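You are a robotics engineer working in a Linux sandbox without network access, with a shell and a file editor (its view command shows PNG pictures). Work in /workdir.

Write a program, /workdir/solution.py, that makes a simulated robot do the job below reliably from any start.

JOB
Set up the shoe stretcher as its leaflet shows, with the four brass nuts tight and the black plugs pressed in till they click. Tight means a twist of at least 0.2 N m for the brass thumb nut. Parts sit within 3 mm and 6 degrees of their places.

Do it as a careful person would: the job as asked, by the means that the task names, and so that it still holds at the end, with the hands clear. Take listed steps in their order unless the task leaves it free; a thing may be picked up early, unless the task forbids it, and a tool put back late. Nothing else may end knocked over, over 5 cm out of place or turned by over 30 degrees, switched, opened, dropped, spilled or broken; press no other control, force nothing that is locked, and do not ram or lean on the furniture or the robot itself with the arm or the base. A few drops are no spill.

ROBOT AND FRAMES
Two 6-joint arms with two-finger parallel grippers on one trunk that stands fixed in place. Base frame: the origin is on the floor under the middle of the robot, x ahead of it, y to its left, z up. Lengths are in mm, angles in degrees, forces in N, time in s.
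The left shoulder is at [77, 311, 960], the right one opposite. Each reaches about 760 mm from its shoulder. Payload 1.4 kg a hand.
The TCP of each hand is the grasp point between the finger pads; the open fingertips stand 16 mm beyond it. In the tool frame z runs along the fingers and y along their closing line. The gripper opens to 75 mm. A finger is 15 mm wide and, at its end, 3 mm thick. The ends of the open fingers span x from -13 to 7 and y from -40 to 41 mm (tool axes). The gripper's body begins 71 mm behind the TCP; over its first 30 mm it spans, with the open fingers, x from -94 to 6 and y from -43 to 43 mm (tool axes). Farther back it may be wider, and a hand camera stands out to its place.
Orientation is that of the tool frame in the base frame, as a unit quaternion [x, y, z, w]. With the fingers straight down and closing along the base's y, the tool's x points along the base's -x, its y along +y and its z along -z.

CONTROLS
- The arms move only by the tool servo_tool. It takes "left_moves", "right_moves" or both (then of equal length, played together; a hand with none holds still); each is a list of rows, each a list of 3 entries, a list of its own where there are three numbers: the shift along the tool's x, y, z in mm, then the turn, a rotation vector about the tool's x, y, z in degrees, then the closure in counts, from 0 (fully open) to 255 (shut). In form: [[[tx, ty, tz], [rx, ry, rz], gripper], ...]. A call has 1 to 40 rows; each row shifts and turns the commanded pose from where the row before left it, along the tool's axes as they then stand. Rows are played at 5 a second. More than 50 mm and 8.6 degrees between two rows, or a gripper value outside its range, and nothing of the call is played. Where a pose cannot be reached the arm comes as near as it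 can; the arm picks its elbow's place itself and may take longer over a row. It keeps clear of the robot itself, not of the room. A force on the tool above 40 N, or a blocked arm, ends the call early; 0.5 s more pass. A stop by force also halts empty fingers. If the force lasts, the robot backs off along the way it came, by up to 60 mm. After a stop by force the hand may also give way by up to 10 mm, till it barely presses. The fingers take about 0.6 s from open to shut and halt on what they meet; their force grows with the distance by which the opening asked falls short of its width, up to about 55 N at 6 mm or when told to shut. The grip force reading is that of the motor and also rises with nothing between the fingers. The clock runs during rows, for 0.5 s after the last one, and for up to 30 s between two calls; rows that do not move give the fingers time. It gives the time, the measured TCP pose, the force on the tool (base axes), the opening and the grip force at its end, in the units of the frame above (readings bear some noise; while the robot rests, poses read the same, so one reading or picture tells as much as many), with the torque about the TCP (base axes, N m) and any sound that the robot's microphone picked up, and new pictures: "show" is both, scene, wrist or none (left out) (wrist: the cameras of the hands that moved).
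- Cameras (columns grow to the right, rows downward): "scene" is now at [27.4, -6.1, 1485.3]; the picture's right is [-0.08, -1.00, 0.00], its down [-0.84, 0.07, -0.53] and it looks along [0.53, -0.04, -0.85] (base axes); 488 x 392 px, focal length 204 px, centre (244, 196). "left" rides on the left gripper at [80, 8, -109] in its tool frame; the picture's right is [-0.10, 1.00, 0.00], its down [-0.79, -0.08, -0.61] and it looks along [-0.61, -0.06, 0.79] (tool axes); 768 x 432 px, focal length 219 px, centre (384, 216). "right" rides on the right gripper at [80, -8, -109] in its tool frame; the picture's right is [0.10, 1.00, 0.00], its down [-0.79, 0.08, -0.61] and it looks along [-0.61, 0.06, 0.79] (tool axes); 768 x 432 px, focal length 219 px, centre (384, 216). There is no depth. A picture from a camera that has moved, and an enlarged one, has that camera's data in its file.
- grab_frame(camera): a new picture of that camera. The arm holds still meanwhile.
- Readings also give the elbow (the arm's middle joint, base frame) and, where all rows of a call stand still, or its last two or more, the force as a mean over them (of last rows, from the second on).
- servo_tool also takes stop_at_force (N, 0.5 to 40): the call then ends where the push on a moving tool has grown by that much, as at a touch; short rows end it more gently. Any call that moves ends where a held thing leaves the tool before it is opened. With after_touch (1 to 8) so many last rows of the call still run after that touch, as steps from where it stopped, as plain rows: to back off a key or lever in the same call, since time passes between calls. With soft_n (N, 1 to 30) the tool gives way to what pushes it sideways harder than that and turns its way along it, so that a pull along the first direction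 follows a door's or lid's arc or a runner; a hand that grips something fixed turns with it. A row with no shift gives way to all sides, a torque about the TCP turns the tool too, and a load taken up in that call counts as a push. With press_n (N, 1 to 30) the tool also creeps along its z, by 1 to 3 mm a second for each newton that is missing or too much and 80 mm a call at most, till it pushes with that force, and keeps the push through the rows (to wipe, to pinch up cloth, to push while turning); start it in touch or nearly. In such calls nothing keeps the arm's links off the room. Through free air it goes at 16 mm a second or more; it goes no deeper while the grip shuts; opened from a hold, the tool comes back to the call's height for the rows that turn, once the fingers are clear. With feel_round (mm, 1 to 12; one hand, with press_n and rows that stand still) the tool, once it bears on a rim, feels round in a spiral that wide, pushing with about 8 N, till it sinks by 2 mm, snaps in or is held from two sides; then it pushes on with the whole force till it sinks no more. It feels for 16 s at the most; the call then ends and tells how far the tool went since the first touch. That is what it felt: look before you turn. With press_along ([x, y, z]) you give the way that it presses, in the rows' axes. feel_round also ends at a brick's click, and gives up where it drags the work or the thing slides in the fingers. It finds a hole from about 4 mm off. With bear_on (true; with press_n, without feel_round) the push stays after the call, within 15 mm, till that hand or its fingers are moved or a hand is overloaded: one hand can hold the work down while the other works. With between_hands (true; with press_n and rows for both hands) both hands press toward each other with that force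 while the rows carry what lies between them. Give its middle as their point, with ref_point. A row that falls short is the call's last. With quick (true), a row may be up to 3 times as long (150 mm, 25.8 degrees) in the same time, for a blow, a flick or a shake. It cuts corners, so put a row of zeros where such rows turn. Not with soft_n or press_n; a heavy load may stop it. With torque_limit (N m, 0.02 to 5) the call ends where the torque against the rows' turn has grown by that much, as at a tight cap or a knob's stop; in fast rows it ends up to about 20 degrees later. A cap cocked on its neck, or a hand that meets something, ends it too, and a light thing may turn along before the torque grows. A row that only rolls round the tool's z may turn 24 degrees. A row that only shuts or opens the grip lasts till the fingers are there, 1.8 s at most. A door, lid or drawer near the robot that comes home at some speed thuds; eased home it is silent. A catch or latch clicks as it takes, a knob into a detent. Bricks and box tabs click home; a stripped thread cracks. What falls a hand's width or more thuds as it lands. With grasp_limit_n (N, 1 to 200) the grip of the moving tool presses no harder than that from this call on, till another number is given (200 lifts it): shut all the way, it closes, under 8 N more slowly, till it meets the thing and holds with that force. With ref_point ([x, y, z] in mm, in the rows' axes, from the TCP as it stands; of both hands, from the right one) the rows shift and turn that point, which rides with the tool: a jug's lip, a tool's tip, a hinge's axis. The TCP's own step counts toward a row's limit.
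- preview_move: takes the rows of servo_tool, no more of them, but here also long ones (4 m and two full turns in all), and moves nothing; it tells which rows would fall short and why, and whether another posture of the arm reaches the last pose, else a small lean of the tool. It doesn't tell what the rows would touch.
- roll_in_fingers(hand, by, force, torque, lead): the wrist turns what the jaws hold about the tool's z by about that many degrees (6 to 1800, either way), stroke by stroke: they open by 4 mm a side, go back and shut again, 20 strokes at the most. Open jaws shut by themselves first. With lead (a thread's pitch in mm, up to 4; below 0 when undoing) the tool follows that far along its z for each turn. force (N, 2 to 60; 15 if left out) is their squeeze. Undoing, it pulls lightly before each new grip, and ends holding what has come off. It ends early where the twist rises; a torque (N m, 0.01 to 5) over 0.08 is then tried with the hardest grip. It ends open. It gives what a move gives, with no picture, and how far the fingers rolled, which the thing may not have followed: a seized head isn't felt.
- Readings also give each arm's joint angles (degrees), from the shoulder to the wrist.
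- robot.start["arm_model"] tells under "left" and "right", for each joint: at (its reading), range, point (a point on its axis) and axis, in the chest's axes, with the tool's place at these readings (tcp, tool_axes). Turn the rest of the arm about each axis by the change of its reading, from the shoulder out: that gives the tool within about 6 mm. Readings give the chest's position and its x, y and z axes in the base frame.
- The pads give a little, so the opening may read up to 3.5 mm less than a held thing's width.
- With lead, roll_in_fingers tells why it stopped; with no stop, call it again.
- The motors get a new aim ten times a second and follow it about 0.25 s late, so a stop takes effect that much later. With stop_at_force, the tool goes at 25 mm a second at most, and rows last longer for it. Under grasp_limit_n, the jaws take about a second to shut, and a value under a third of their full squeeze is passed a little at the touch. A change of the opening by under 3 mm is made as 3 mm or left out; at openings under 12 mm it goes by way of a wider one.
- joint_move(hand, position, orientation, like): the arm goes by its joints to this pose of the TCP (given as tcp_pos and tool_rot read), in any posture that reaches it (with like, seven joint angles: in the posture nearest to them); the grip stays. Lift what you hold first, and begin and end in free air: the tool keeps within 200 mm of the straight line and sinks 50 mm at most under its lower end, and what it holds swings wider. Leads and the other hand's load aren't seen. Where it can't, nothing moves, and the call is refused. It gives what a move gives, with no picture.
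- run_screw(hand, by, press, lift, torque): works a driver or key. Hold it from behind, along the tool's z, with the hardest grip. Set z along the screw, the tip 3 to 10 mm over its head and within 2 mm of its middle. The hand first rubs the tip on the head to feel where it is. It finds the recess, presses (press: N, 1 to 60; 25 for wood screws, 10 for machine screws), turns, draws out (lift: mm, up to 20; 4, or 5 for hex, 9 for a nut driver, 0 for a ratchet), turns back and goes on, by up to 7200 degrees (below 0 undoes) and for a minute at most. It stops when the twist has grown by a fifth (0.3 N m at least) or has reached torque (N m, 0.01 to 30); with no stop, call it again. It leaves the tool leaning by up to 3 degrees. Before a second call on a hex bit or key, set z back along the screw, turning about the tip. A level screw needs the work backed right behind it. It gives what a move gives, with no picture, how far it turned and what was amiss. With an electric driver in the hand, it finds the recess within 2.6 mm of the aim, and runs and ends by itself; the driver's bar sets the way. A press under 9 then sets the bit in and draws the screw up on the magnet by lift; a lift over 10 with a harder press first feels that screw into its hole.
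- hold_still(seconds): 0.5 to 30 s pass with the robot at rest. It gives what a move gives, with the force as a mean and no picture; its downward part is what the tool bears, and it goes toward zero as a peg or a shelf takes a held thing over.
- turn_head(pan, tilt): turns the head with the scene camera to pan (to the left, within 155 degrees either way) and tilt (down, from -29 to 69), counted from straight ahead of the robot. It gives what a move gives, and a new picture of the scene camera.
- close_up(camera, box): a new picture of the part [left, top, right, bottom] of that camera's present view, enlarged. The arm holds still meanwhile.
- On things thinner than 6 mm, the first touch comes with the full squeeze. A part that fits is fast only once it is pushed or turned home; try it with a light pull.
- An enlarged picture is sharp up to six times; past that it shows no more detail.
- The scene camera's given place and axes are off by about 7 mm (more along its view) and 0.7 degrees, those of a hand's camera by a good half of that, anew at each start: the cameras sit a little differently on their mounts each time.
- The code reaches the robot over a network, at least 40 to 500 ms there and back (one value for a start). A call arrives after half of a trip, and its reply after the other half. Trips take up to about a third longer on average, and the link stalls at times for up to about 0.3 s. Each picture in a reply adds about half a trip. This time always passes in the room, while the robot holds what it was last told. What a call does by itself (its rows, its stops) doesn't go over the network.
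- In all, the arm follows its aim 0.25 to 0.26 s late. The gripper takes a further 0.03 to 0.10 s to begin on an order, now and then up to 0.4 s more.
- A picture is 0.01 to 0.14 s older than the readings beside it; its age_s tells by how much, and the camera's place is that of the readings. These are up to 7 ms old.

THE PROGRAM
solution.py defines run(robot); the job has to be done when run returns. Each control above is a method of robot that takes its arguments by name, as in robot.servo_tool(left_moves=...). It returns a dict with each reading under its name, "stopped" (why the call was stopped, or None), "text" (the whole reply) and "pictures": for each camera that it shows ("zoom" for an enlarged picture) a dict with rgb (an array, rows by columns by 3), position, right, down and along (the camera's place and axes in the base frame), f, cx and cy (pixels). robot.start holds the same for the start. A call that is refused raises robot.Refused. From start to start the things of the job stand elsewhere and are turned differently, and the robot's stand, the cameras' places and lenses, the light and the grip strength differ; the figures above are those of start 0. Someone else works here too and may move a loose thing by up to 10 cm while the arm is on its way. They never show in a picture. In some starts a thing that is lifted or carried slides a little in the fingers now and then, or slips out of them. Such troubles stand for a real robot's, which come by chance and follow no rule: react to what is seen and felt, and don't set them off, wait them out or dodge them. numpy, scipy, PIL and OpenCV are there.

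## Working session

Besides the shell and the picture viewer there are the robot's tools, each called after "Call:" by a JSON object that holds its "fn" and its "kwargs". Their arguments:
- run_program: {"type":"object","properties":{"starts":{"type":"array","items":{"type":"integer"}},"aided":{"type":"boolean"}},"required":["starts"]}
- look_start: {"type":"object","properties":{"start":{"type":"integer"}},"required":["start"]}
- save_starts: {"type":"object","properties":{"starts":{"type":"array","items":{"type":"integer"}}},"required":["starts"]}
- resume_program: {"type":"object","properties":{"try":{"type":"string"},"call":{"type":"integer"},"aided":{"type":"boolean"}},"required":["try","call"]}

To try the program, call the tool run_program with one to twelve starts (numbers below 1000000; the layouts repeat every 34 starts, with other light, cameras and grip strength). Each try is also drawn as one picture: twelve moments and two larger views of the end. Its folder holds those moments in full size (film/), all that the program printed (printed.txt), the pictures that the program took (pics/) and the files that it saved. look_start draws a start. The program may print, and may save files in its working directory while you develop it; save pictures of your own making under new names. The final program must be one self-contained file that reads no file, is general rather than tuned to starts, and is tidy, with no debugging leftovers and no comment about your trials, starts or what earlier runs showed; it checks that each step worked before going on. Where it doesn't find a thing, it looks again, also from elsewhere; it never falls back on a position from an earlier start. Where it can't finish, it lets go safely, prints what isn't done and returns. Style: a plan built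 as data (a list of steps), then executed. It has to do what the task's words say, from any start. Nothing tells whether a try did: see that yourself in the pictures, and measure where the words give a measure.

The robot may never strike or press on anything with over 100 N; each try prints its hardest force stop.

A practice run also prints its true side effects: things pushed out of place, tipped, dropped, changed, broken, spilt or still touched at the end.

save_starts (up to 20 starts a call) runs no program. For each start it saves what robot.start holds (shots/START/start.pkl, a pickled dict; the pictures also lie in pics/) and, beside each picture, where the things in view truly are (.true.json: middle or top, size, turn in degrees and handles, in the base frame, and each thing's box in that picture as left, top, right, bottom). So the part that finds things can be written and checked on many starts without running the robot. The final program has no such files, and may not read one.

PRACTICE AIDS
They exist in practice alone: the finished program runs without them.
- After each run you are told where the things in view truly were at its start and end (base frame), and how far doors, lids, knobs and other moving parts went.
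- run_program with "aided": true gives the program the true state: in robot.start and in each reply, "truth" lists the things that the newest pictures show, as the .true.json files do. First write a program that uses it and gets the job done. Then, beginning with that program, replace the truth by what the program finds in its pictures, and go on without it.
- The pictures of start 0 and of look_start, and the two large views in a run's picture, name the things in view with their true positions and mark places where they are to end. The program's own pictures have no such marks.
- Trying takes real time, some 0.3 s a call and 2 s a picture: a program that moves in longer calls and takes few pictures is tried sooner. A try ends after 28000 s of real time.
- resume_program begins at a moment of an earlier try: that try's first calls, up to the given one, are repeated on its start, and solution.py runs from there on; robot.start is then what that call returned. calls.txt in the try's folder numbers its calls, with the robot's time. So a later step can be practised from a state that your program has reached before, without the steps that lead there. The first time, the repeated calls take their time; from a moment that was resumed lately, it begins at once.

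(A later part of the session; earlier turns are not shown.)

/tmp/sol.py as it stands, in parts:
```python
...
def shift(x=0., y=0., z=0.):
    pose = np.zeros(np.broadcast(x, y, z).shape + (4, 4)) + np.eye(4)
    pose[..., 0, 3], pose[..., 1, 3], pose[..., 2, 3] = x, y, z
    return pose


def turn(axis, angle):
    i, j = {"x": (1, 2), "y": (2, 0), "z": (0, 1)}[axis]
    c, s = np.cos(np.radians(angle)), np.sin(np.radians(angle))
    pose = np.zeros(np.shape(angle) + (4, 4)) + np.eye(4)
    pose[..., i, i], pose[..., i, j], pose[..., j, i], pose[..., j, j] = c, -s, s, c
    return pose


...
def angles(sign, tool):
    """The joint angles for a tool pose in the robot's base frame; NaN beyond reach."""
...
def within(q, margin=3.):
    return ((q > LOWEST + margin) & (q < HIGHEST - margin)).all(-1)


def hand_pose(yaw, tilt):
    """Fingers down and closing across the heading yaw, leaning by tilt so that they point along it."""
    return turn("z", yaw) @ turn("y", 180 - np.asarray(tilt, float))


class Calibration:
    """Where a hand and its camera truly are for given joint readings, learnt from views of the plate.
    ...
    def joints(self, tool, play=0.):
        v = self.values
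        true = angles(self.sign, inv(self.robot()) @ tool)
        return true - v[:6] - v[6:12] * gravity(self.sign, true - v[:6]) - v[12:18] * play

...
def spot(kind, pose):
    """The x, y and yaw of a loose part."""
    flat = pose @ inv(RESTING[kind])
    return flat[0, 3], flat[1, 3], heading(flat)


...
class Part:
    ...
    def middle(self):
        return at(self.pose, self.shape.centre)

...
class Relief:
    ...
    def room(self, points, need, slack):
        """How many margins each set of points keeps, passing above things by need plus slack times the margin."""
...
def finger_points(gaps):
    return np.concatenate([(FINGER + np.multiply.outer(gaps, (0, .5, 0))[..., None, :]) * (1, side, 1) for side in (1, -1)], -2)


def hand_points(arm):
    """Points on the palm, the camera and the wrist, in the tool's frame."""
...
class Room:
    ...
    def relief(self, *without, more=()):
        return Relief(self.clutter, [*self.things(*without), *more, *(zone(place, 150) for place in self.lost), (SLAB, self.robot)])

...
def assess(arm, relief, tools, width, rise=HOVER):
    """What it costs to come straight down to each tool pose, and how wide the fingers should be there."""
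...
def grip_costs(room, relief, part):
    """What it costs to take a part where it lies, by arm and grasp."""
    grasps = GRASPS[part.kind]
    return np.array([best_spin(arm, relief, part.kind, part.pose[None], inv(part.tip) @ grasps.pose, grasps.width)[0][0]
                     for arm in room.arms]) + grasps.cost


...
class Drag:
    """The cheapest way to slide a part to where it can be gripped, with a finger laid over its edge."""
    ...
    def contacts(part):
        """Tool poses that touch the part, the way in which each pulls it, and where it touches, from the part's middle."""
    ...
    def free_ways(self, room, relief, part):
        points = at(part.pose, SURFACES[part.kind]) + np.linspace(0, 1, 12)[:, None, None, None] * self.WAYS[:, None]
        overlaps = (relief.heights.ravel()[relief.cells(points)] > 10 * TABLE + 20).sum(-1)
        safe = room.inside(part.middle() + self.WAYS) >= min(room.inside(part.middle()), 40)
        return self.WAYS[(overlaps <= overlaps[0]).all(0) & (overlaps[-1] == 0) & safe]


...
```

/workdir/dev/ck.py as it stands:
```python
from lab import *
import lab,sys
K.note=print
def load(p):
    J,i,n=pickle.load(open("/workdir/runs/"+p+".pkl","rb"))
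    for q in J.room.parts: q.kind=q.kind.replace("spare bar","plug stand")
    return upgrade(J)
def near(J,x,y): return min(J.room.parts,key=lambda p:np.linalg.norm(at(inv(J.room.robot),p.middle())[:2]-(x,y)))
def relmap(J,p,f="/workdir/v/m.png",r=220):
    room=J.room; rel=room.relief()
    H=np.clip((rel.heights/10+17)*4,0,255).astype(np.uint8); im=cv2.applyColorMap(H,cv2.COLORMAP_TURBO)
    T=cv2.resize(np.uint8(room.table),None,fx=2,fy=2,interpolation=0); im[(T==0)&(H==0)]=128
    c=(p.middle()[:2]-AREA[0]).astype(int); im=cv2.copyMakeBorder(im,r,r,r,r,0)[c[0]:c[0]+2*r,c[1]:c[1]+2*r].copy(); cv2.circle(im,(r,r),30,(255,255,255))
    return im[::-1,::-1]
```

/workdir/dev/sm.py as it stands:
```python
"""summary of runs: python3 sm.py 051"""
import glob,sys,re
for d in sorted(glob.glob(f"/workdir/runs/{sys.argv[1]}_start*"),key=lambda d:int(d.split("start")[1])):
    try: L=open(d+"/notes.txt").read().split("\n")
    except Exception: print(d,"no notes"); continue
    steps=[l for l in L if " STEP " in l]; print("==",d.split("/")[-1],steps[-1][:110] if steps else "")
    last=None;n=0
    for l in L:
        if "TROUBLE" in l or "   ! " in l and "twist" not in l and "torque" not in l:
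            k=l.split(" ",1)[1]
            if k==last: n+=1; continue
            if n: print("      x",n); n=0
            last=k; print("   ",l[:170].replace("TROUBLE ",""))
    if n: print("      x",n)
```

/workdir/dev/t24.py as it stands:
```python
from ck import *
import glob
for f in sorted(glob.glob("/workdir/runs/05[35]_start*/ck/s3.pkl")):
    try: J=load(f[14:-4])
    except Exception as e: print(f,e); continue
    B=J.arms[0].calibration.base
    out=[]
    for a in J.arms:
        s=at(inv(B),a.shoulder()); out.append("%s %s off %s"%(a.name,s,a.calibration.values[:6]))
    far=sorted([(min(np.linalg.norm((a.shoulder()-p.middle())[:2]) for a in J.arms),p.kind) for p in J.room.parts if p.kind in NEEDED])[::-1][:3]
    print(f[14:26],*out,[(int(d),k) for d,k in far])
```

Call:
{"fn": "run_program", "kwargs": {"starts": [28,29,30,31,32,33]}}

```text
start 28: the program ran to its end; ended at 2622 s after 982 calls; force stops 0; side effects: none; picture: runs/057_start28/film.png
truly, at the start (base frame, mm): left outer toe half middle [544.0, 194.0, 753.0], turned -90.0 degrees; left inner toe half middle [567.0, 119.0, 753.0], turned -102.0 degrees; spreader wedge middle [573.0, 252.0, 753.0], turned -108.0 degrees; instep block middle [630.0, 334.0, 750.0], turned 77.0 degrees; heel riser middle [280.0, -35.0, 746.0], turned 2.0 degrees; heel block middle [364.0, 113.0, 757.0], turned 72.0 degrees; right outer toe half middle [549.0, -356.0, 753.0], turned -83.0 degrees; right inner toe half middle [538.0, -233.0, 753.0], turned -100.0 degrees; spreader wedge middle [685.0, -451.0, 753.0], turned -90.0 degrees; instep block middle [585.0, -452.0, 750.0], turned -38.0 degrees; heel riser middle [394.0, -233.0, 746.0], turned -94.0 degrees; heel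 block middle [369.0, -344.0, 757.0], turned -30.0 degrees; pressure plug middle [493.0, 259.0, 749.0], turned -175.0 degrees; pressure plug middle [333.0, 353.0, 749.0], turned -82.0 degrees; brass thumb nut middle [271.0, 87.0, 747.0], turned 49.0 degrees; brass thumb nut middle [442.0, 124.0, 747.0], turned 68.0 degrees
truly, at the end (base frame, mm): left outer toe half middle [527.0, 21.0, 771.0], turned -90.0 degrees; left inner toe half middle [530.0, -28.0, 771.0], turned -90.0 degrees; spreader wedge middle [475.0, -4.0, 771.0], turned -89.0 degrees; instep block middle [480.0, -137.0, 794.0], turned -90.0 degrees; heel riser middle [376.0, -4.0, 764.0], turned -90.0 degrees; heel block middle [376.0, -136.0, 787.0], turned -91.0 degrees; right outer toe half middle [528.0, -160.0, 771.0], turned -90.0 degrees; right inner toe half middle [531.0, -112.0, 771.0], turned -90.0 degrees; spreader wedge middle [475.0, -137.0, 771.0], turned -90.0 degrees; instep block middle [481.0, -4.0, 794.0], turned -92.0 degrees; heel riser middle [376.0, -136.0, 764.0], turned -90.0 degrees; heel block middle [377.0, -4.0, 787.0], turned -91.0 degrees; pressure plug middle [538.0, -31.0, 786.0], turned 72.0 degrees; pressure plug middle [530.0, 25.0, 786.0], turned 90.0 degrees; brass thumb nut middle [366.0, -4.0, 811.0], turned -167.0 degrees; brass thumb nut middle [466.0, -4.0, 811.0], turned 36.0 degrees
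slip a nut over the instep post (left stretcher): the nut did not catch
DONE

start 29: the program ran to its end; ended at 2668 s after 1040 calls; force stops 0; side effects: none; picture: runs/057_start29/film.png
truly, at the start (base frame, mm): left outer toe half middle [518.0, 284.0, 753.0], turned -79.0 degrees; left inner toe half middle [550.0, 199.0, 753.0], turned -90.0 degrees; spreader wedge middle [471.0, 369.0, 753.0], turned -122.0 degrees; heel riser middle [393.0, 199.0, 746.0], turned 91.0 degrees; heel block middle [304.0, 495.0, 757.0], turned 158.0 degrees; right outer toe half middle [537.0, -214.0, 753.0], turned -94.0 degrees; right inner toe half middle [546.0, -135.0, 753.0], turned -81.0 degrees; spreader wedge middle [300.0, -339.0, 753.0], turned -151.0 degrees; instep block middle [639.0, -355.0, 750.0], turned -27.0 degrees; heel riser middle [354.0, -131.0, 746.0], turned -97.0 degrees; heel block middle [400.0, -236.0, 757.0], turned -92.0 degrees; pressure plug middle [315.0, 299.0, 749.0], turned -146.0 degrees; pressure plug middle [295.0, 121.0, 749.0], turned -151.0 degrees; brass thumb nut middle [290.0, 42.0, 747.0], turned -23.0 degrees; brass thumb nut middle [570.0, 411.0, 747.0], turned -11.0 degrees; pressure plug middle [269.0, -174.0, 749.0], turned -143.0 degrees
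truly, at the end (base frame, mm): left outer toe half middle [528.0, 121.0, 771.0], turned -90.0 degrees; left inner toe half middle [531.0, 72.0, 771.0], turned -90.0 degrees; spreader wedge middle [476.0, 96.0, 771.0], turned -91.0 degrees; instep block middle [479.0, -36.0, 794.0], turned -90.0 degrees; heel riser middle [376.0, 96.0, 764.0], turned -90.0 degrees; heel block middle [376.0, -35.0, 787.0], turned -90.0 degrees; right outer toe half middle [528.0, -60.0, 771.0], turned -90.0 degrees; right inner toe half middle [531.0, -13.0, 771.0], turned -90.0 degrees; spreader wedge middle [476.0, -36.0, 771.0], turned -90.0 degrees; instep block middle [481.0, 96.0, 794.0], turned -91.0 degrees; heel riser middle [376.0, -36.0, 764.0], turned -90.0 degrees; heel block middle [376.0, 96.0, 787.0], turned -91.0 degrees; pressure plug middle [538.0, 70.0, 786.0], turned 142.0 degrees; pressure plug middle [531.0, 125.0, 786.0], turned 127.0 degrees; brass thumb nut middle [466.0, 96.0, 811.0], turned 170.0 degrees; brass thumb nut middle [366.0, 96.0, 811.0], turned -92.0 degrees
DONE

start 30: the program ran to its end; ended at 2650 s after 995 calls; force stops 0; side effects: none; picture: runs/057_start30/film.png
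truly, at the start (base frame, mm): left outer toe half middle [515.0, 339.0, 753.0], turned -94.0 degrees; left inner toe half middle [537.0, 250.0, 753.0], turned -104.0 degrees; spreader wedge middle [426.0, 441.0, 753.0], turned 137.0 degrees; instep block middle [536.0, 485.0, 750.0], turned 152.0 degrees; heel riser middle [351.0, 250.0, 746.0], turned -74.0 degrees; heel block middle [360.0, 366.0, 757.0], turned -97.0 degrees; right outer toe half middle [481.0, -179.0, 753.0], turned -90.0 degrees; right inner toe half middle [532.0, -113.0, 753.0], turned -87.0 degrees; spreader wedge middle [663.0, -213.0, 753.0], turned 69.0 degrees; instep block middle [537.0, -287.0, 750.0], turned 65.0 degrees; heel riser middle [350.0, -83.0, 746.0], turned -162.0 degrees; heel block middle [302.0, -199.0, 757.0], turned -102.0 degrees; pressure plug middle [264.0, 425.0, 749.0], turned 157.0 degrees; pressure plug middle [258.0, 191.0, 749.0], turned 134.0 degrees; brass thumb nut middle [277.0, 255.0, 747.0], turned 11.0 degrees; brass thumb nut middle [237.0, 520.0, 747.0], turned 164.0 degrees
truly, at the end (base frame, mm): left outer toe half middle [477.0, 170.0, 771.0], turned -90.0 degrees; left inner toe half middle [480.0, 123.0, 771.0], turned -90.0 degrees; spreader wedge middle [425.0, 147.0, 771.0], turned -90.0 degrees; instep block middle [430.0, 146.0, 794.0], turned -90.0 degrees; heel riser middle [326.0, 14.0, 764.0], turned -91.0 degrees; heel block middle [327.0, 147.0, 787.0], turned -90.0 degrees; right outer toe half middle [477.0, -11.0, 771.0], turned -90.0 degrees; right inner toe half middle [480.0, 37.0, 771.0], turned -90.0 degrees; spreader wedge middle [426.0, 13.0, 771.0], turned -90.0 degrees; instep block middle [431.0, 14.0, 794.0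], turned -92.0 degrees; heel riser middle [326.0, 146.0, 764.0], turned -90.0 degrees; heel block middle [326.0, 14.0, 787.0], turned -90.0 degrees; pressure plug middle [480.0, -15.0, 786.0], turned -140.0 degrees; brass thumb nut middle [416.0, 146.0, 811.0], turned -116.0 degrees; brass thumb nut middle [316.0, 146.0, 811.0], turned 68.0 degrees; pressure plug middle [488.0, 40.0, 786.0], turned -63.0 degrees
fit the heel block (left stretcher): stopped in row 6 (left hand): the held thing left the tool; the commanded pose is now the measured one
DONE

start 31: the program ran to its end; ended at 305 s after 123 calls; force stops 0; side effects: none; picture: runs/057_start31/film.png
truly, at the start (base frame, mm): left outer toe half middle [435.0, 195.0, 753.0], turned -92.0 degrees; left inner toe half middle [434.0, 113.0, 753.0], turned -85.0 degrees; spreader wedge middle [465.0, 285.0, 753.0], turned 66.0 degrees; instep block middle [666.0, 319.0, 750.0], turned -88.0 degrees; heel riser middle [242.0, -60.0, 746.0], turned 172.0 degrees; heel block middle [301.0, 118.0, 757.0], turned -164.0 degrees; right outer toe half middle [517.0, -343.0, 753.0], turned -92.0 degrees; right inner toe half middle [573.0, -244.0, 753.0], turned -97.0 degrees; spreader wedge middle [430.0, -420.0, 753.0], turned -85.0 degrees; instep block middle [669.0, -367.0, 750.0], turned 30.0 degrees; heel riser middle [322.0, -259.0, 746.0], turned 0.0 degrees; heel block middle [328.0, -353.0, 757.0], turned -94.0 degrees; pressure plug middle [347.0, 336.0, 749.0], turned -115.0 degrees; pressure plug middle [414.0, 318.0, 749.0], turned 95.0 degrees; brass thumb nut middle [251.0, 26.0, 747.0], turned -128.0 degrees; brass thumb nut middle [227.0, 101.0, 747.0], turned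 164.0 degrees
truly, at the end (base frame, mm): left outer toe half middle [435.0, 195.0, 753.0], turned -92.0 degrees; left inner toe half middle [434.0, 113.0, 753.0], turned -85.0 degrees; spreader wedge middle [465.0, 285.0, 753.0], turned 66.0 degrees; instep block middle [666.0, 319.0, 750.0], turned -88.0 degrees; heel riser middle [242.0, -60.0, 746.0], turned 172.0 degrees; heel block middle [301.0, 118.0, 757.0], turned -164.0 degrees; right outer toe half middle [517.0, -343.0, 753.0], turned -92.0 degrees; right inner toe half middle [573.0, -244.0, 753.0], turned -97.0 degrees; spreader wedge middle [430.0, -420.0, 753.0], turned -85.0 degrees; instep block middle [669.0, -367.0, 750.0], turned 30.0 degrees; heel riser middle [326.0, -3.0, 764.0], turned -90.0 degrees; heel block middle [328.0, -353.0, 757.0], turned -94.0 degrees; pressure plug middle [414.0, 318.0, 749.0], turned 95.0 degrees; brass thumb nut middle [251.0, 26.0, 747.0], turned -128.0 degrees; brass thumb nut middle [227.0, 101.0, 747.0], turned 164.0 degrees; pressure plug middle [244.0, -457.0, 749.0], turned -107.0 degrees
fit the heel riser (right stretcher): no way to grip the heel riser was found
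fit the heel riser (right stretcher): no way to grip the heel riser was found
fit the heel riser (right stretcher): no way to grip the heel riser was found
fit the heel riser (right stretcher): no way to grip the heel riser was found
fit the heel riser (right stretcher): no way to grip the heel riser was found
fit the heel riser (right stretcher): no way to grip the heel riser was found
fit the heel riser (right stretcher): no way to grip the heel riser was found
fit the heel riser (right stretcher): no way to grip the heel riser was found
fit the heel riser (right stretcher): no way to grip the heel riser was found
fit the heel riser (right stretcher): no way to grip the heel riser was found
fit the heel riser (right stretcher): no way to grip the heel riser was found
fit the heel riser (right stretcher): no way to grip the heel riser was found
FAILED 5 fit the heel riser (right stretcher)

start 32: the program ran to its end; ended at 2595 s after 996 calls; force stops 0; side effects: none; picture: runs/057_start32/film.png
truly, at the start (base frame, mm): left outer toe half middle [488.0, 274.0, 753.0], turned -76.0 degrees; left inner toe half middle [498.0, 168.0, 753.0], turned -90.0 degrees; spreader wedge middle [639.0, 242.0, 753.0], turned -179.0 degrees; instep block middle [591.0, 391.0, 750.0], turned 79.0 degrees; heel riser middle [235.0, 80.0, 746.0], turned -169.0 degrees; heel block middle [287.0, 217.0, 757.0], turned -6.0 degrees; right outer toe half middle [503.0, -262.0, 753.0], turned -87.0 degrees; right inner toe half middle [445.0, -183.0, 753.0], turned -82.0 degrees; spreader wedge middle [462.0, -352.0, 753.0], turned 55.0 degrees; instep block middle [656.0, -403.0, 750.0], turned 174.0 degrees; heel riser middle [293.0, -183.0, 746.0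], turned 156.0 degrees; heel block middle [350.0, -296.0, 757.0], turned -90.0 degrees; pressure plug middle [240.0, 407.0, 749.0], turned 81.0 degrees; pressure plug middle [455.0, 116.0, 749.0], turned 136.0 degrees; brass thumb nut middle [363.0, 152.0, 747.0], turned 50.0 degrees; brass thumb nut middle [244.0, 309.0, 747.0], turned 13.0 degrees
truly, at the end (base frame, mm): left outer toe half middle [478.0, 71.0, 771.0], turned -90.0 degrees; left inner toe half middle [481.0, 23.0, 771.0], turned -90.0 degrees; spreader wedge middle [426.0, -86.0, 771.0], turned -90.0 degrees; instep block middle [429.0, 46.0, 794.0], turned -90.0 degrees; heel riser middle [327.0, -86.0, 764.0], turned -91.0 degrees; heel block middle [326.0, 46.0, 787.0], turned -90.0 degrees; right outer toe half middle [478.0, -111.0, 771.0], turned -90.0 degrees; right inner toe half middle [480.0, -63.0, 771.0], turned -90.0 degrees; spreader wedge middle [425.0, 47.0, 771.0], turned -90.0 degrees; instep block middle [430.0, -85.0, 794.0], turned -90.0 degrees; heel riser middle [327.0, 46.0, 764.0], turned -91.0 degrees; heel block middle [325.0, -86.0, 787.0], turned -89.0 degrees; pressure plug middle [481.0, 75.0, 786.0], turned 94.0 degrees; pressure plug middle [481.0, -115.0, 786.0], turned 115.0 degrees; brass thumb nut middle [416.0, 46.0, 811.0], turned 166.0 degrees; brass thumb nut middle [316.0, 46.0, 811.0], turned -32.0 degrees
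DONE

start 33: the program ran to its end; ended at 352 s after 134 calls; force stops 0; side effects: none; picture: runs/057_start33/film.png
truly, at the start (base frame, mm): left outer toe half middle [494.0, 144.0, 753.0], turned -90.0 degrees; left inner toe half middle [493.0, 62.0, 753.0], turned -75.0 degrees; spreader wedge middle [416.0, 250.0, 753.0], turned 0.0 degrees; instep block middle [511.0, 237.0, 750.0], turned -24.0 degrees; heel riser middle [353.0, 71.0, 746.0], turned -5.0 degrees; heel block middle [302.0, 165.0, 757.0], turned -82.0 degrees; right outer toe half middle [417.0, -395.0, 753.0], turned -82.0 degrees; right inner toe half middle [461.0, -287.0, 753.0], turned -74.0 degrees; spreader wedge middle [265.0, -333.0, 753.0], turned 179.0 degrees; instep block middle [574.0, -484.0, 750.0], turned -100.0 degrees; heel riser middle [243.0, -186.0, 746.0], turned -4.0 degrees; heel block middle [638.0, -377.0, 757.0], turned 121.0 degrees; pressure plug middle [370.0, 152.0, 749.0], turned -108.0 degrees; pressure plug middle [286.0, 77.0, 749.0], turned 0.0 degrees; brass thumb nut middle [255.0, 276.0, 747.0], turned -172.0 degrees; brass thumb nut middle [589.0, 210.0, 747.0], turned -176.0 degrees
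truly, at the end (base frame, mm): left outer toe half middle [494.0, 144.0, 753.0], turned -90.0 degrees; left inner toe half middle [493.0, 62.0, 753.0], turned -75.0 degrees; spreader wedge middle [416.0, 250.0, 753.0], turned 0.0 degrees; instep block middle [511.0, 237.0, 750.0], turned -24.0 degrees; heel riser middle [326.0, -53.0, 764.0], turned -90.0 degrees; heel block middle [302.0, 165.0, 757.0], turned -82.0 degrees; right outer toe half middle [417.0, -395.0, 753.0], turned -82.0 degrees; right inner toe half middle [461.0, -287.0, 753.0], turned -74.0 degrees; spreader wedge middle [265.0, -333.0, 753.0], turned 179.0 degrees; instep block middle [574.0, -484.0, 750.0], turned -100.0 degrees; heel riser middle [243.0, -186.0, 746.0], turned -4.0 degrees; heel block middle [638.0, -377.0, 757.0], turned 121.0 degrees; pressure plug middle [370.0, 152.0, 749.0], turned -108.0 degrees; brass thumb nut middle [255.0, 276.0, 747.0], turned -172.0 degrees; brass thumb nut middle [589.0, 210.0, 747.0], turned -176.0 degrees; pressure plug middle [426.0, -474.0, 749.0], turned 166.0 degrees
fit the heel riser (right stretcher): no way to grip the heel riser was found
fit the heel riser (right stretcher): no way to grip the heel riser was found
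fit the heel riser (right stretcher): no way to grip the heel riser was found
fit the heel riser (right stretcher): no way to grip the heel riser was found
fit the heel riser (right stretcher): no way to grip the heel riser was found
fit the heel riser (right stretcher): no way to grip the heel riser was found
fit the heel riser (right stretcher): no way to grip the heel riser was found
fit the heel riser (right stretcher): no way to grip the heel riser was found
fit the heel riser (right stretcher): no way to grip the heel riser was found
fit the heel riser (right stretcher): no way to grip the heel riser was found
fit the heel riser (right stretcher): no way to grip the heel riser was found
fit the heel riser (right stretcher): no way to grip the heel riser was found
FAILED 5 fit the heel riser (right stretcher)
```

```bash
cd /workdir/dev; python3 sm.py 056 | cut -c1-170 | grep -v "blocked"; python3 sm.py 057 | cut -c1-170| grep -v "blocked"; sed -i 's/05\[35\]/05[67]/' t24.py; python3 t24.py | sed 's/off \[[^]]*\]//g'
```

```text
== 056_start20 871 STEP 32 tighten the heel nut (right stretcher) True clock 2496 cpu 1
== 056_start21 960 STEP 32 tighten the heel nut (right stretcher) True clock 2467 cpu 1
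    90 fit the heel riser (right stretcher) the arm did not get to its place
== 056_start22 1003 STEP 32 tighten the heel nut (right stretcher) True clock 2771 cpu 1
    196    ! servo_tool stopped in row 8 (right hand): the held thing left the tool; the commanded pose is now the measured one
    198 fit the inner toe half (right stretcher) stopped in row 8 (right hand): the held thing left the tool; the commanded pose is now the measured one
    913    ! servo_tool stopped in row 26 (left hand): the held thing left the tool; the commanded pose is now the measured one
== 056_start23 977 STEP 32 tighten the heel nut (right stretcher) True clock 2694 cpu 1
    882    ! servo_tool stopped in row 7 (right hand): the held thing left the tool; the commanded pose is now the measured one
    884 slip a nut over the heel post (right stretcher) stopped in row 7 (right hand): the held thing left the tool; the commanded pose is now the measured one
== 056_start24 1187 STEP 32 tighten the heel nut (right stretcher) True clock 3124 cpu 1
    477 press the inner plug till it clicks (left stretcher) the plug did not click
    611    ! servo_tool stopped in row 5 (right hand): the force on the tool passed its limit at 40 N (the readings are from after the stop); the commanded pose is now th
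    613 press the outer plug till it clicks (left stretcher) stopped in row 5 (right hand): the force on the tool passed its limit at 40 N (the readings are from afte
== 056_start25 497 STEP 7 fit the spreader wedge (right stretcher) False clock 1222 cpu 189
    129 fit the spreader wedge (right stretcher) the wedge is not where it was
      x 6
    428 fit the spreader wedge (right stretcher) the wedge was missed
      x 4
== 056_start26 998 STEP 32 tighten the heel nut (right stretcher) True clock 2761 cpu 1
    158 fit the heel riser (left stretcher) the heel riser could not be held the right way
== 056_start27 909 STEP 18 stand a plug in the outer toe half (right stretcher) False clock 2196 cpu 87
    434 stand a plug in the outer toe half (right stretcher) the plug is not where it was
      x 1
    528 stand a plug in the outer toe half (right stretcher) no plug was found
    550 stand a plug in the outer toe half (right stretcher) the plug is not where it was
      x 2
    692 stand a plug in the outer toe half (right stretcher) no plug was found
    714 stand a plug in the outer toe half (right stretcher) the plug is not where it was
      x 4
== 057_start28 981 STEP 32 tighten the heel nut (right stretcher) True clock 2613 cpu 1
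    639 slip a nut over the instep post (left stretcher) the nut did not catch
== 057_start29 1039 STEP 32 tighten the heel nut (right stretcher) True clock 2659 cpu 1
== 057_start30 994 STEP 32 tighten the heel nut (right stretcher) True clock 2644 cpu 1
    616    ! servo_tool stopped in row 6 (left hand): the held thing left the tool; the commanded pose is now the measured one
    618 fit the heel block (left stretcher) stopped in row 6 (left hand): the held thing left the tool; the commanded pose is now the measured one
== 057_start31 122 STEP 5 fit the heel riser (right stretcher) False clock 300 cpu 23
    74 fit the heel riser (right stretcher) no way to grip the heel riser was found
      x 11
== 057_start32 995 STEP 32 tighten the heel nut (right stretcher) True clock 2586 cpu 1
== 057_start33 133 STEP 5 fit the heel riser (right stretcher) False clock 347 cpu 25
    79 fit the heel riser (right stretcher) no way to grip the heel riser was found
      x 11
056_start20/ left [ 64.3 288.3 959.4]  right [  47.7 -311.5  958.6]  [(510, 'wedge'), (471, 'right inner toe'), (459, 'plug')]
056_start21/ left [ 58.5 305.3 958.3]  right [  62.2 -297.2  957.6]  [(580, 'plug'), (559, 'instep block'), (459, 'left inner toe')]
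056_start22/ left [ 58.8 305.9 960. ]  right [  63.2 -296.6  956.5]  [(663, 'plug'), (650, 'wedge'), (616, 'plug')]
056_start23/ left [ 69.5 311.7 957.3]  right [  66.8 -285.1  957.8]  [(723, 'instep block'), (659, 'instep block'), (612, 'plug')]
056_start24/ left [ 78.2 299.5 958.6]  right [  66.4 -302.2  954.5]  [(677, 'instep block'), (607, 'nut'), (578, 'left inner toe')]
056_start25/ left [ 52.7 296.7 957.2]  right [  56.1 -305.2  957.3]  [(733, 'wedge'), (655, 'plug'), (628, 'instep block')]
056_start26/ left [ 71.5 310.6 956.7]  right [  58.4 -287.4  956.4]  [(623, 'plug'), (571, 'instep block'), (500, 'instep block')]
056_start27/ left [ 41.7 300.9 960.1]  right [  53.1 -295.4  955.6]  [(663, 'instep block'), (621, 'instep block'), (480, 'right inner toe')]
057_start28/ left [ 59.9 310.3 959.9]  right [  53.2 -292.6  958.8]  [(656, 'wedge'), (579, 'instep block'), (560, 'instep block')]
057_start29/ left [ 45.3 292.9 964.4]  right [  57.2 -307.4  960.1]  [(695, 'instep block'), (672, 'nut'), (586, 'instep block')]
057_start30/ left [ 51.1 306.6 961.5]  right [  66.4 -299.5  959.4]  [(614, 'wedge'), (528, 'instep block'), (512, 'right inner toe')]
057_start31/ left [ 59.  319.4 958.3]  right [  40.8 -282.6  959.4]  [(629, 'instep block'), (607, 'instep block'), (531, 'right inner toe')]
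057_start32/ left [ 35.5 304.1 960.3]  right [  49.3 -297.2  958.2]  [(612, 'instep block'), (590, 'wedge'), (548, 'instep block')]
057_start33/ left [ 61.  295.9 957.1]  right [  59.2 -305.5  959.1]  [(580, 'heel block'), (543, 'instep block'), (532, 'nut')]
```

```bash
cd /workdir; cd dev; cat > t25.py <<'E'
from ck import *
ims=[]
for ck,x,y in (("057_start31/ck/s4",242,-60),("057_start33/ck/s4",243,-186)):
    J=load(ck); room=J.room; p=near(J,x,y)
    print(p.kind,np.array(spot(p.kind,p.pose)),at(inv(room.robot),p.middle()))
    for q in room.parts:
        if np.linalg.norm(q.middle()-p.middle())<160: print("  ",q.kind,np.array(spot(q.kind,q.pose)),at(inv(room.robot),q.middle()),q.fitted)
    ims.append(cv2.resize(relmap(J,p,r=180),None,fx=2,fy=2))
    rel=room.relief(p); print(grip_costs(room,rel,p).min(1))
    d=Drag(room,rel,p); print("drag",d.cost,len(d.free_ways(room,rel,p)))
    tools,pulls,levers=Drag.contacts(p)
    for a in J.arms:
        q=a.calibration.joints(tools); print(a.name,np.isfinite(q).all(1).sum(),within(q).sum(),np.isfinite(assess(a,rel,tools,Drag.SHUT,25)[0]).sum())
cv2.imwrite("/workdir/v/m.png",np.hstack(ims))
E
python3 t25.py; sed -n '/STEP 4 /,$p' ../runs/057_start31/notes.txt | head -20
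```

```text
heel riser [-182.     9.4  -98. ] [233.2 -43.1 746. ]
   heel riser [-98.  66.  -0.] [317.1  13.6 763. ] True
   heel riser [-182.     9.4  -98. ] [233.2 -43.1 746. ] False
   nut [-173.9   95.8    0. ] [241.3  43.4 747. ] False
   nut [-166.7  -85.7    0. ] [ 248.4 -138.1  747. ] False
[inf inf]
drag inf 2
left 1171 674 48
right 1344 767 63
heel riser [-181.7  -66.    85.8] [ 232.8 -191.3  746. ]
   heel riser [-98.  66.  -0.] [316.4 -59.3 763. ] True
   heel riser [-181.7  -66.    85.8] [ 232.8 -191.3  746. ] False
   nut [-103.  -170.3    0. ] [ 311.6 -295.5  747. ] False
   wedge [-159.4 -213.9  -90.7] [ 255.2 -339.2  753. ] False
[inf inf]
drag inf 3
left 717 384 9
right 1344 789 136
70 STEP 4 fit the heel riser (left stretcher) True clock 150 cpu 1
70 CHECKPOINT s4
70 route heel riser left inf None True
70 in the way []
72 rival [147.5]
72 loose heel riser 0.97 0.84 6.32 0.00 [ 1.1  0.6 -0.2]
72 route heel riser left inf None True
72 in the way []
74 rival [151.3]
74 loose heel riser 0.99 0.97 6.48 0.00 [-1.7  0.1  0.1]
74 TROUBLE fit the heel riser (right stretcher) no way to grip the heel riser was found
74 route heel riser left inf None True
74 in the way []
76 rival [152.2]
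76 loose heel riser 1.00 1.00 6.52 0.00 [ 0.  -0.2  0. ]
76 route heel riser left inf None True
76 in the way []
78 rival [152.3]
78 loose heel riser 1.00 1.00 6.54 0.00 [ 0.7  1.  -0.1]
78 TROUBLE fit the heel riser (right stretcher) no way to grip the heel riser was found
```

View /workdir/v/m.png

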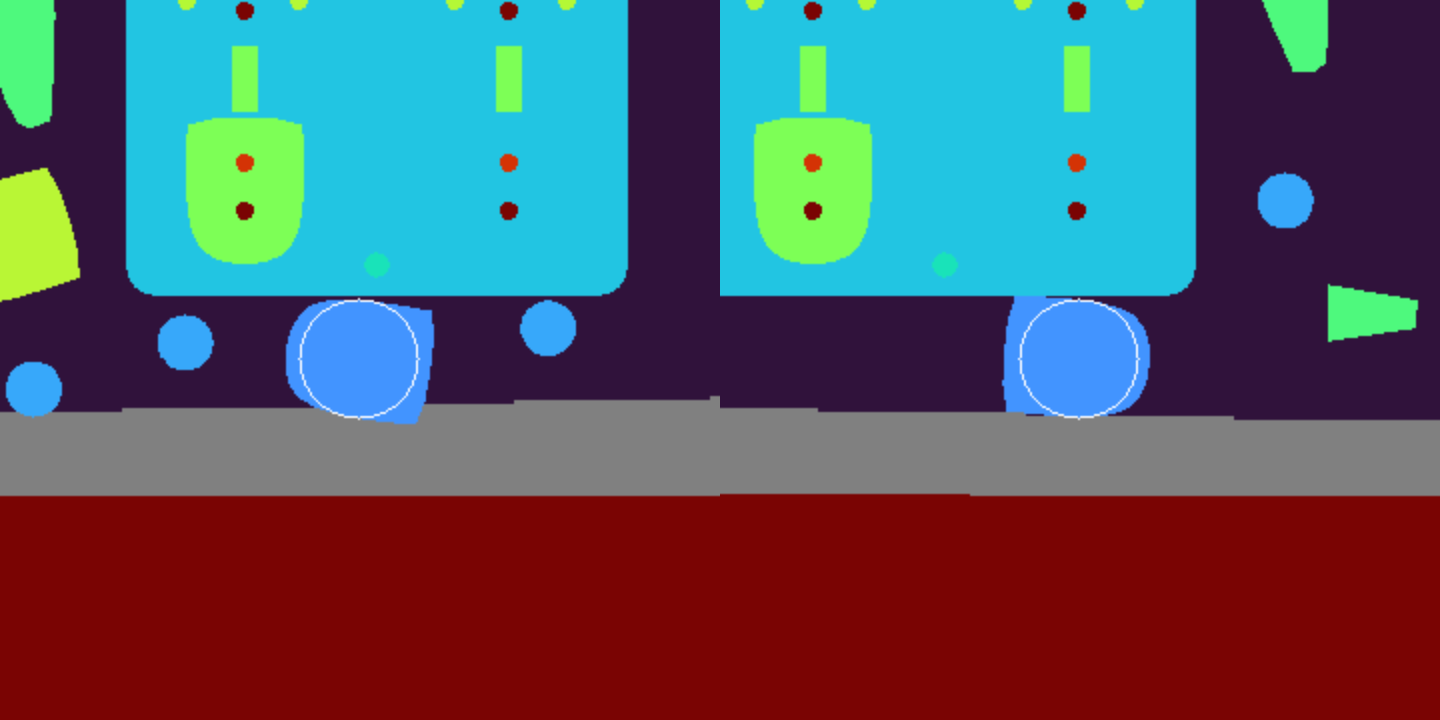

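```bash
cd /workdir/dev; cat > t26.py <<'E'
from ck import *
st=pickle.load(open("/workdir/shots/1/start.pkl","rb")); print([j["range"] for j in st["arm_model"]["right"]["joints"]] if "joints" in st["arm_model"]["right"] else st["arm_model"]["right"])
class A: pass
a=A(); a.sign=1; a.calibration=Calibration(1,np.eye(4))
HP=hand_points(a)
rng=np.random.default_rng(0)
for gap in (0.,30.,45.):
  FP=finger_points(gap)
  for h in (2.5,10,18,26):
    out=[]
    for roll in (0,20,40,60,90,112):
        best=(0,)
        for tilt in np.arange(40,85,1.):
            H=hand_pose(0,tilt)@turn("z",roll)
            tips=at(H,[(1,s*(gap/2+1),16) for s in (1,-1)]); low=min(at(H,FP)[:,2].min()+0,at(H,HP)[:,2].min()-6)
            mid=tips.mean(0)
            if mid[2]-low>h+4: continue
            r=np.arange(650,800,1.); T=shift(60+r-mid[0],-300-mid[1],740+h+2-mid[2])@H
            q=angles(1,T); ok=within(q,3)
            if ok.any() and r[ok].max()>best[0]: best=(r[ok].max(),tilt)
        out.append("%d:%s"%(roll,tuple(int(x) for x in best)))
    print("gap",gap,"h",h,*out)
E
python3 t26.py; grep -n "Drag" -A45 ../old/src_053/g_plans.py | sed -n '1,60p'; grep -h "drag" ../runs/05[0-7]_start*/notes.txt | grep -v route | head -50
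```

```text
{'at': [-34.22, 5.78, 0.0, 97.38, 77.33, 90.71, -33.64], 'range': [[-148.0, 173.0], [-88.0, 118.0], [0.0, 0.0], [2.0, 175.0], [-88.0, 88.0], [2.0, 178.0], [-118.0, 118.0]], 'point': [[60.0, -300.0, -40.9], [76.6, -311.2, 0.0], [76.6, -311.2, 0.0], [98.5, -326.2, 262.7], [307.1, -468.0, 265.3], [339.3, -489.9, 191.0], [306.1, -467.9, 156.0]], 'axis': [[0.0, 0.0, 1.0], [0.5623, 0.8269, 0.0], [0.0, 0.0, 0.0], [0.5623, 0.8269, 0.0], [0.5623, 0.8269, 0.0], [-0.8269, 0.5623, 0.0085], [-0.014, -0.0055, -0.9999]], 'slides': [False, False, False, False, False, False, False], 'tcp': [260.3, -468.2, 25.6], 'tool_axes': [[-0.9999, 0.01, 0.014], [0.0099, 0.9999, -0.0057], [-0.014, -0.0055, -0.9999]]}
gap 0.0 h 2.5 0:(703, 52) 20:(704, 52) 40:(717, 55) 60:(736, 61) 90:(742, 60) 112:(716, 44)
gap 0.0 h 10 0:(713, 55) 20:(714, 55) 40:(726, 58) 60:(745, 65) 90:(750, 65) 112:(727, 48)
gap 0.0 h 18 0:(719, 57) 20:(720, 57) 40:(734, 61) 60:(750, 68) 90:(756, 70) 112:(737, 52)
gap 0.0 h 26 0:(728, 60) 20:(729, 60) 40:(739, 63) 60:(756, 71) 90:(759, 72) 112:(748, 57)
gap 30.0 h 2.5 0:(703, 52) 20:(669, 42) 40:(0,) 60:(0,) 90:(0,) 112:(0,)
gap 30.0 h 10 0:(713, 55) 20:(714, 55) 40:(726, 58) 60:(723, 55) 90:(732, 54) 112:(727, 48)
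gap 30.0 h 18 0:(719, 57) 20:(720, 57) 40:(734, 61) 60:(750, 68) 90:(756, 70) 112:(737, 52)
gap 30.0 h 26 0:(728, 60) 20:(729, 60) 40:(739, 63) 60:(756, 71) 90:(759, 72) 112:(748, 57)
gap 45.0 h 2.5 0:(703, 52) 20:(0,) 40:(0,) 60:(0,) 90:(0,) 112:(0,)
gap 45.0 h 10 0:(713, 55) 20:(714, 55) 40:(692, 47) 60:(0,) 90:(0,) 112:(0,)
gap 45.0 h 18 0:(719, 57) 20:(720, 57) 40:(734, 61) 60:(750, 68) 90:(748, 62) 112:(737, 52)
gap 45.0 h 26 0:(728, 60) 20:(729, 60) 40:(739, 63) 60:(756, 71) 90:(759, 72) 112:(748, 57)
196:class Drag:
197-    """The cheapest way to slide a part to where it can be gripped: with the fingertips in a hole, or a finger laid over it."""
198-
199-    COST, SHUT = 9., -3.
200-    WAYS = (turn("z", np.arange(0, 360, 15.))[:, None, :3, 0] * np.array([25, 45, 70, 100, 140, 190])[:, None]).reshape(-1, 3)
201-
202-    def __init__(self, room, relief, part, reluctance=(0, 0)):
203-        self.cost, self.arm, self.gap = np.inf, room.arms[0], 0.
204-        (tools, pulls), ways, grasps = self.contacts(part), self.free_ways(room, relief, part), GRASPS[part.kind]
205-        k = grasps.cost < (4 if part.kind == "plug" else .5)
206-        ends = shift(*ways.T) @ part.pose @ inv(part.tip)
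207-        onward = np.min([(best_spin(arm, relief, part.kind, ends, grasps.pose[k], grasps.width[k])[0] + grasps.cost[k]).min(1)
208-                         for arm in room.arms], 0) + np.linalg.norm(ways, axis=1) / 40 + self.COST
209-        for arm, added in zip(room.arms, reluctance):
210-            first = assess(arm, relief, tools, self.SHUT, 25)[0]
211-            for rest, way in sorted(zip(onward + added, ways), key=lambda pair: pair[0]):
212-                askew = np.linalg.norm(pulls, axis=1) - pulls @ unit(way)
213-                askew = np.where(askew < .2, 10 * askew, np.inf)
214-                easy = np.argsort(first + askew)[:12]
215-                if rest + (first + askew).min() < self.cost:
216-                    path = shift(*np.linspace(0 * way, way, 9).T)[:, None] @ tools[easy]
217-                    cost = rest + askew[easy] + assess(arm, relief, path, self.SHUT, 25)[0].max(0)
218-                    if cost.min() < self.cost:
219-                        self.cost, self.arm, self.tool, self.way = cost.min(), arm, tools[easy[cost.argmin()]], way
220-
221-    @staticmethod
222-    def contacts(part):
223-        """Tool poses that touch the part, and the way in which each can pull it (zero for any)."""
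224-        points, tools, pulls = at(part.pose, SURFACES[part.kind]), [], []
225-        for side in (1, -1):
226-            hands = hand_pose(np.arange(0, 360, 7.5)[:, None], np.arange(34, 68, 4.)).reshape(-1, 4, 4) @ turn("z", 90 * side)
227-            faces = at(hands, [(0, -.98 * side, .19)])[:, 0]
228-            depth = faces @ points.T
229-            touching = ramp(depth - depth.min(1, keepdims=True), 2.5, 0)
230-            touched = touching @ points / touching.sum(1, keepdims=True)
231-            touched += faces * (depth.min(1) - (touched * faces).sum(1))[:, None]
232-            tools.append(shift(*touched.T) @ hands @ shift(4, 5.3 * side, -4))
233-            pulls.append(unit(faces * (1, 1, 0)))
234-        for x, y, _ in part.shape.holes[:0 if part.kind == "wedge" else None]:
235-            tools.append(tips_on(at(part.pose, (x, y, part.shape.top(x) - 2)), (-22, -15, 15, 22)))
236-            pulls.append(np.zeros((len(tools[-1]), 3)))
237-        return np.vstack(tools), np.vstack(pulls)
238-
239-    def free_ways(self, room, relief, part):
240-        points = at(part.pose, SURFACES[part.kind]) + np.linspace(0, 1, 12)[:, None, None, None] * self.WAYS[:, None]
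241-        overlaps = (relief.heights.ravel()[relief.cells(points)] > 10 * TABLE + 20).sum(-1)
--
248:    if route.cost < Drag.COST + 4 + 4 * (part.kind == "plug") or rise(part.kind, part.pose @ inv(part.tip)) > 1:
249-        return route
250:    return min(route, Drag(room, relief, part, reluctance), key=lambda move: move.cost)
251-
252-
253-def in_the_way(room, part, seat, cost):
254-    """The loose parts without which a part could be brought to its seat for clearly less than this cost."""
255-    def distance(other):
256-        return np.linalg.norm(other.middle() - part.middle()) - other.shape.radius
257-
258-    def cost_without(others):
259-        return best_move(room, room.relief(part, *others), part, seat).cost
260-
533 drag from [ 2.8 -0.5  6. ] [-2.7  0.1  4.1]
534 dragged None [-140.3   34.3  -10.9] [ 7.5 -0.8 -1.9]
74 drag from [-1.7  1.3  1.7] [1.  0.5 7.9]
75 dragged None [39.1 20.9  0.2] [-5.5 -0.9  5.3]
79 drag from [0.4 0.6 1.7] [1.  1.  4.5]
80 dragged None [ 3.6 29.7 -0.1] [ -6.  -10.2   3.8]
83 drag from [ 0.1 -0.   3.7] [1.9 0.5 5.9]
84 dragged None [49.  -0.1 -0.4] [-7.3 -7.8  4.5]
119 drag from [-1.   1.   3.1] [-3.   1.8  7.3]
120 dragged None [ 45.4 -73.4  -9.8] [-2.8  4.2  1.9]
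155 drag from [-1.1  1.   2.5] [0.3 0.1 9.4]
156 dragged None [ 34.6 -13.6  -5.7] [-4.1  0.5  1.9]
180 drag from [-1.2  1.1  2.5] [ 0.1 -1.3  9.3]
181 dragged None [ 32.5 -21.2  -8.3] [-2.4  3.7  2.1]
205 drag from [-1.7  0.5  2.6] [ 0.4 -1.4  9.1]
206 dragged None [ 32.2 -20.9  -7.7] [-2.5  3.4  1.7]
228 drag from [-1.1  0.9  2.9] [-3.4  1.   6.7]
229 dragged None [ 44.9 -73.7 -10.2] [-2.8  4.2  1.7]
95 drag from [-0.1 -0.9  2.2] [ 0.6 -0.5  5.4]
96 dragged None [-6.1 26.  -0.3] [ -3.8 -10.8   4. ]
471 drag from [ 0.4 -0.3 -0.6] [-12.7  -0.4   4.8]
472 dragged None [-52.8  -1.7 -15.4] [ 9.8  0.1 -2.5]
499 drag from [-1.2 -0.6 -2.2] [-12.4  -0.6   5.4]
500 dragged None [-78.9  -8.2 -15.1] [ 8.9 -0.4 -3. ]
526 drag from [ 0.4 -0.  -1.8] [-14.3  -0.8   4.8]
527 dragged None [-108.    -7.1  -15.2] [ 8.2 -0.5 -3.1]
555 drag from [ 1.1 -0.7  0.8] [-12.9  -0.6   4.6]
556 dragged None [-51.7 -20.7 -14.9] [10.4 -0.1 -2.5]
76 drag from [-2.6 -1.9  1.8] [-2.2  2.1 10.9]
77 dragged None [22.5 11.5  0.1] [-4.8 -2.6  5.7]
81 drag from [-0.   0.7  1.8] [0.6 0.8 3.7]
82 dragged None [ 1.9 28.2 -0.1] [ -5.9 -10.3   3.6]
101 drag from [-0.  -0.5  1.6] [-1.8 -3.5  4.9]
102 dragged None [-6.3 27.5 -1.6] [ -4.1 -11.1   4. ]
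79 drag from [-0.2  0.3  1.3] [0.8 1.6 5.3]
80 dragged None [ 3.9 29.7 -0.1] [-5.5 -9.8  4. ]
80 drag from [-1.1 -0.2  1.8] [-0.   0.   4.6]
81 dragged None [-3.6 26.3 -1.6] [ -3.8 -10.8   3.6]
653 drag from [-0.3 -0.1  2.2] [0.8 0.6 8.9]
654 dragged None [58.7 -0.7 -5. ] [-4.1 -1.4  1.4]
669 drag from [-0.4 -0.1  2.1] [1.1 2.6 9.7]
670 dragged None [58.  -3.2 -4.6] [-4.1 -1.   1.6]
685 drag from [-0.9 -0.4  2.1] [ 0.5  1.8 10.7]
686 dragged None [53.6  0.1 -3.4] [-4.5 -1.4  1.9]
720 drag from [ 0.3 -0.9  2.1] [ 0.7 -0.8  8. ]
721 dragged None [85.2 15.4 -4.8] [-4.8 -0.9  1. ]
754 drag from [-1.9  0.4  2.1] [0.9 1.3 8.8]
755 dragged None [75.5 37.1 -7.2] [-4.4 -1.3  1.3]
772 drag from [-1.4  0.7  2.1] [0.3 2.5 8.6]
773 dragged None [58.4 -0.2 -4.5] [-4.5 -1.3  1.7]
```

```bash
cd /workdir/dev; sed -n '/STEP 17 /,$p' ../runs/056_start27/notes.txt | cut -c1-190 | head -70; python3 - <<'E'
from ck import *
for s in ("s0","s3","s17"):
    J=load("056_start27/ck/"+s)
    print(s,[(at(inv(J.arms[0].calibration.base),p.middle()).round(),round(float(p.merit),2),p.fitted) for p in J.room.parts if p.kind=="plug"])
E
```

```text
427 STEP 17 press the outer plug till it clicks (left stretcher) True clock 954 cpu 0
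427 CHECKPOINT s17
427 route plug left 8.12 None True
430 rival [50.  30.8]
430 loose plug 0.50 0.50 1.86 0.00 [-2.6 -0.6 -4.4]
432 rival [25.  26.9]
432 loose plug 0.39 0.39 2.15 30.00 [   0.4    1.4 -160.8]
433 round [(1.05, 0, array([-3.2,  2.3,  0. ]))]
434 rival [25.2 16.7]
434 loose plug 0.37 0.37 2.06 30.00 [  0.   -1.7 245.8]
434 TROUBLE stand a plug in the outer toe half (right stretcher) the plug is not where it was
450 newcomers [-97.6 479.9] lost [-99.7 476.3]
477 route plug left 9.21 None False
480 rival [27.3 31. ]
480 loose plug 0.43 0.43 2.27 68.00 [ -5.5   1.1 -58.2]
482 rival [23.8 28.9]
482 loose plug 0.36 0.36 1.86 30.00 [ -5.1   1.5 113.3]
483 round [(1.07, 0, array([-2. ,  4.8,  0. ])), (0.81, 0, array([-25.1, -98.7,   0. ]))]
484 rival [32.2 21.4]
484 loose plug 0.36 0.36 2.08 0.00 [-0.2  1.7 13.2]
484 TROUBLE stand a plug in the outer toe half (right stretcher) the plug is not where it was
499 newcomers [ 17.6 555. ] [-97.8 480. ] [ 54. 536.] lost [-98.5 478.6]
528 TROUBLE stand a plug in the outer toe half (right stretcher) no plug was found
543 newcomers lost
543 route plug left 10.90 None False
546 rival [41.3 35.9]
546 loose plug 0.44 0.44 2.26 0.00 [-0.2  3.6 21. ]
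548 rival [33.9 35.9]
548 loose plug 0.44 0.44 2.37 30.00 [ -3.1  -2.6 -65.4]
549 round [(1.24, 0, array([-0.6,  1.7,  0. ]))]
550 rival [43.1 24.6]
550 loose plug 0.45 0.45 2.34 0.00 [  0.4  -0.9 153.7]
550 TROUBLE stand a plug in the outer toe half (right stretcher) the plug is not where it was
565 newcomers [-97.9 479.8] lost [-97.1 475.8]
591 route plug left 10.90 None False
595 rival [33.6 32.1]
595 loose plug 0.41 0.41 2.10 0.00 [  -0.3    2.6 -156.5]
597 rival [25.1 28.9]
597 loose plug 0.37 0.37 2.02 30.00 [ -6.    1.5 -91.1]
598 round [(1.05, 0, array([-3.8,  3.3,  0. ])), (0.86, 0, array([-16.1, -97. ,  17.1])), (0.7, 0, array([  6.3, -96.6,  17. ]))]
599 rival [26.1 26.9]
599 loose plug 0.37 0.37 2.06 30.00 [ -1.5   0.4 108.3]
599 TROUBLE stand a plug in the outer toe half (right stretcher) the plug is not where it was
614 newcomers [ 17.6 555.6] [-97.6 479.9] [ 54. 536.] lost [-100.3  477.2]
642 route plug left 8.86 None False
645 rival [0.]
645 loose plug 0.00 0.00 0.00 0.00 [ 0. -0.  0.]
647 rival [7.6]
647 loose plug 0.08 0.08 0.34 0.00 [ 2.1 -3.8 -0.4]
648 round [(1.07, 0, array([ 18.1, 100.2,  -8.9])), (0.81, 0, array([-112. , -125.2,   -8.9])), (0.53, 0, array([ 51.7, -57. ,   8.1]))]
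649 rival [29.8 22.8]
649 loose plug 0.38 0.38 2.18 0.00 [ 0.3 -0.1 78.3]
649 TROUBLE stand a plug in the outer toe half (right stretcher) the plug is not where it was
664 newcomers [ 16.9 555.3] [-97.7 480. ] [ 54. 536.] lost [-99.6 477.5]
692 TROUBLE stand a plug in the outer toe half (right stretcher) no plug was found
707 newcomers lost
707 route plug left 11.12 None True
710 rival [47.8 36. ]
710 loose plug 0.51 0.51 2.13 0.00 [  -2.8    1.1 -155.8]
712 rival [23.3 28.1]
712 loose plug 0.38 0.38 2.14 30.00 [-1.9  2.7 18.3]
713 round [(1.14, 0, array([-7.2,  4.7,  0. ])), (0.8, 0, array([-13.2, -96.6,  17.1]))]
714 rival [31.7 23.4]
714 loose plug 0.35 0.35 1.84 30.00 [ -1.2  -0.8 117.1]
714 TROUBLE stand a plug in the outer toe half (right stretcher) the plug is not where it was
729 newcomers [-97.8 479.9] [293. 302.] lost [-103.7  478.6]
757 route plug left 12.27 None False
760 rival [28.6 28.9]
760 loose plug 0.44 0.44 2.30 68.00 [ -4.9  -0.  -38.6]
762 rival [25.8 28.2]
s0 [(array([241., 403., 749.]), 1.9, False), (array([419., 429., 749.]), 1.84, False), (array([ 434., -340.,  749.]), 1.46, False), (array([311., 508., 749.]), 1.46, False)]
s3 [(array([241., 403., 749.]), 1.9, False), (array([419., 429., 749.]), 1.84, False), (array([ 434., -340.,  749.]), 1.46, False), (array([311., 508., 749.]), 1.46, False)]
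s17 [(array([474.,  74., 785.]), 1.9, True), (array([466., 130., 785.]), 1.84, True), (array([474.,  -5., 785.]), 1.46, True), (array([311., 508., 749.]), 1.46, False)]
```

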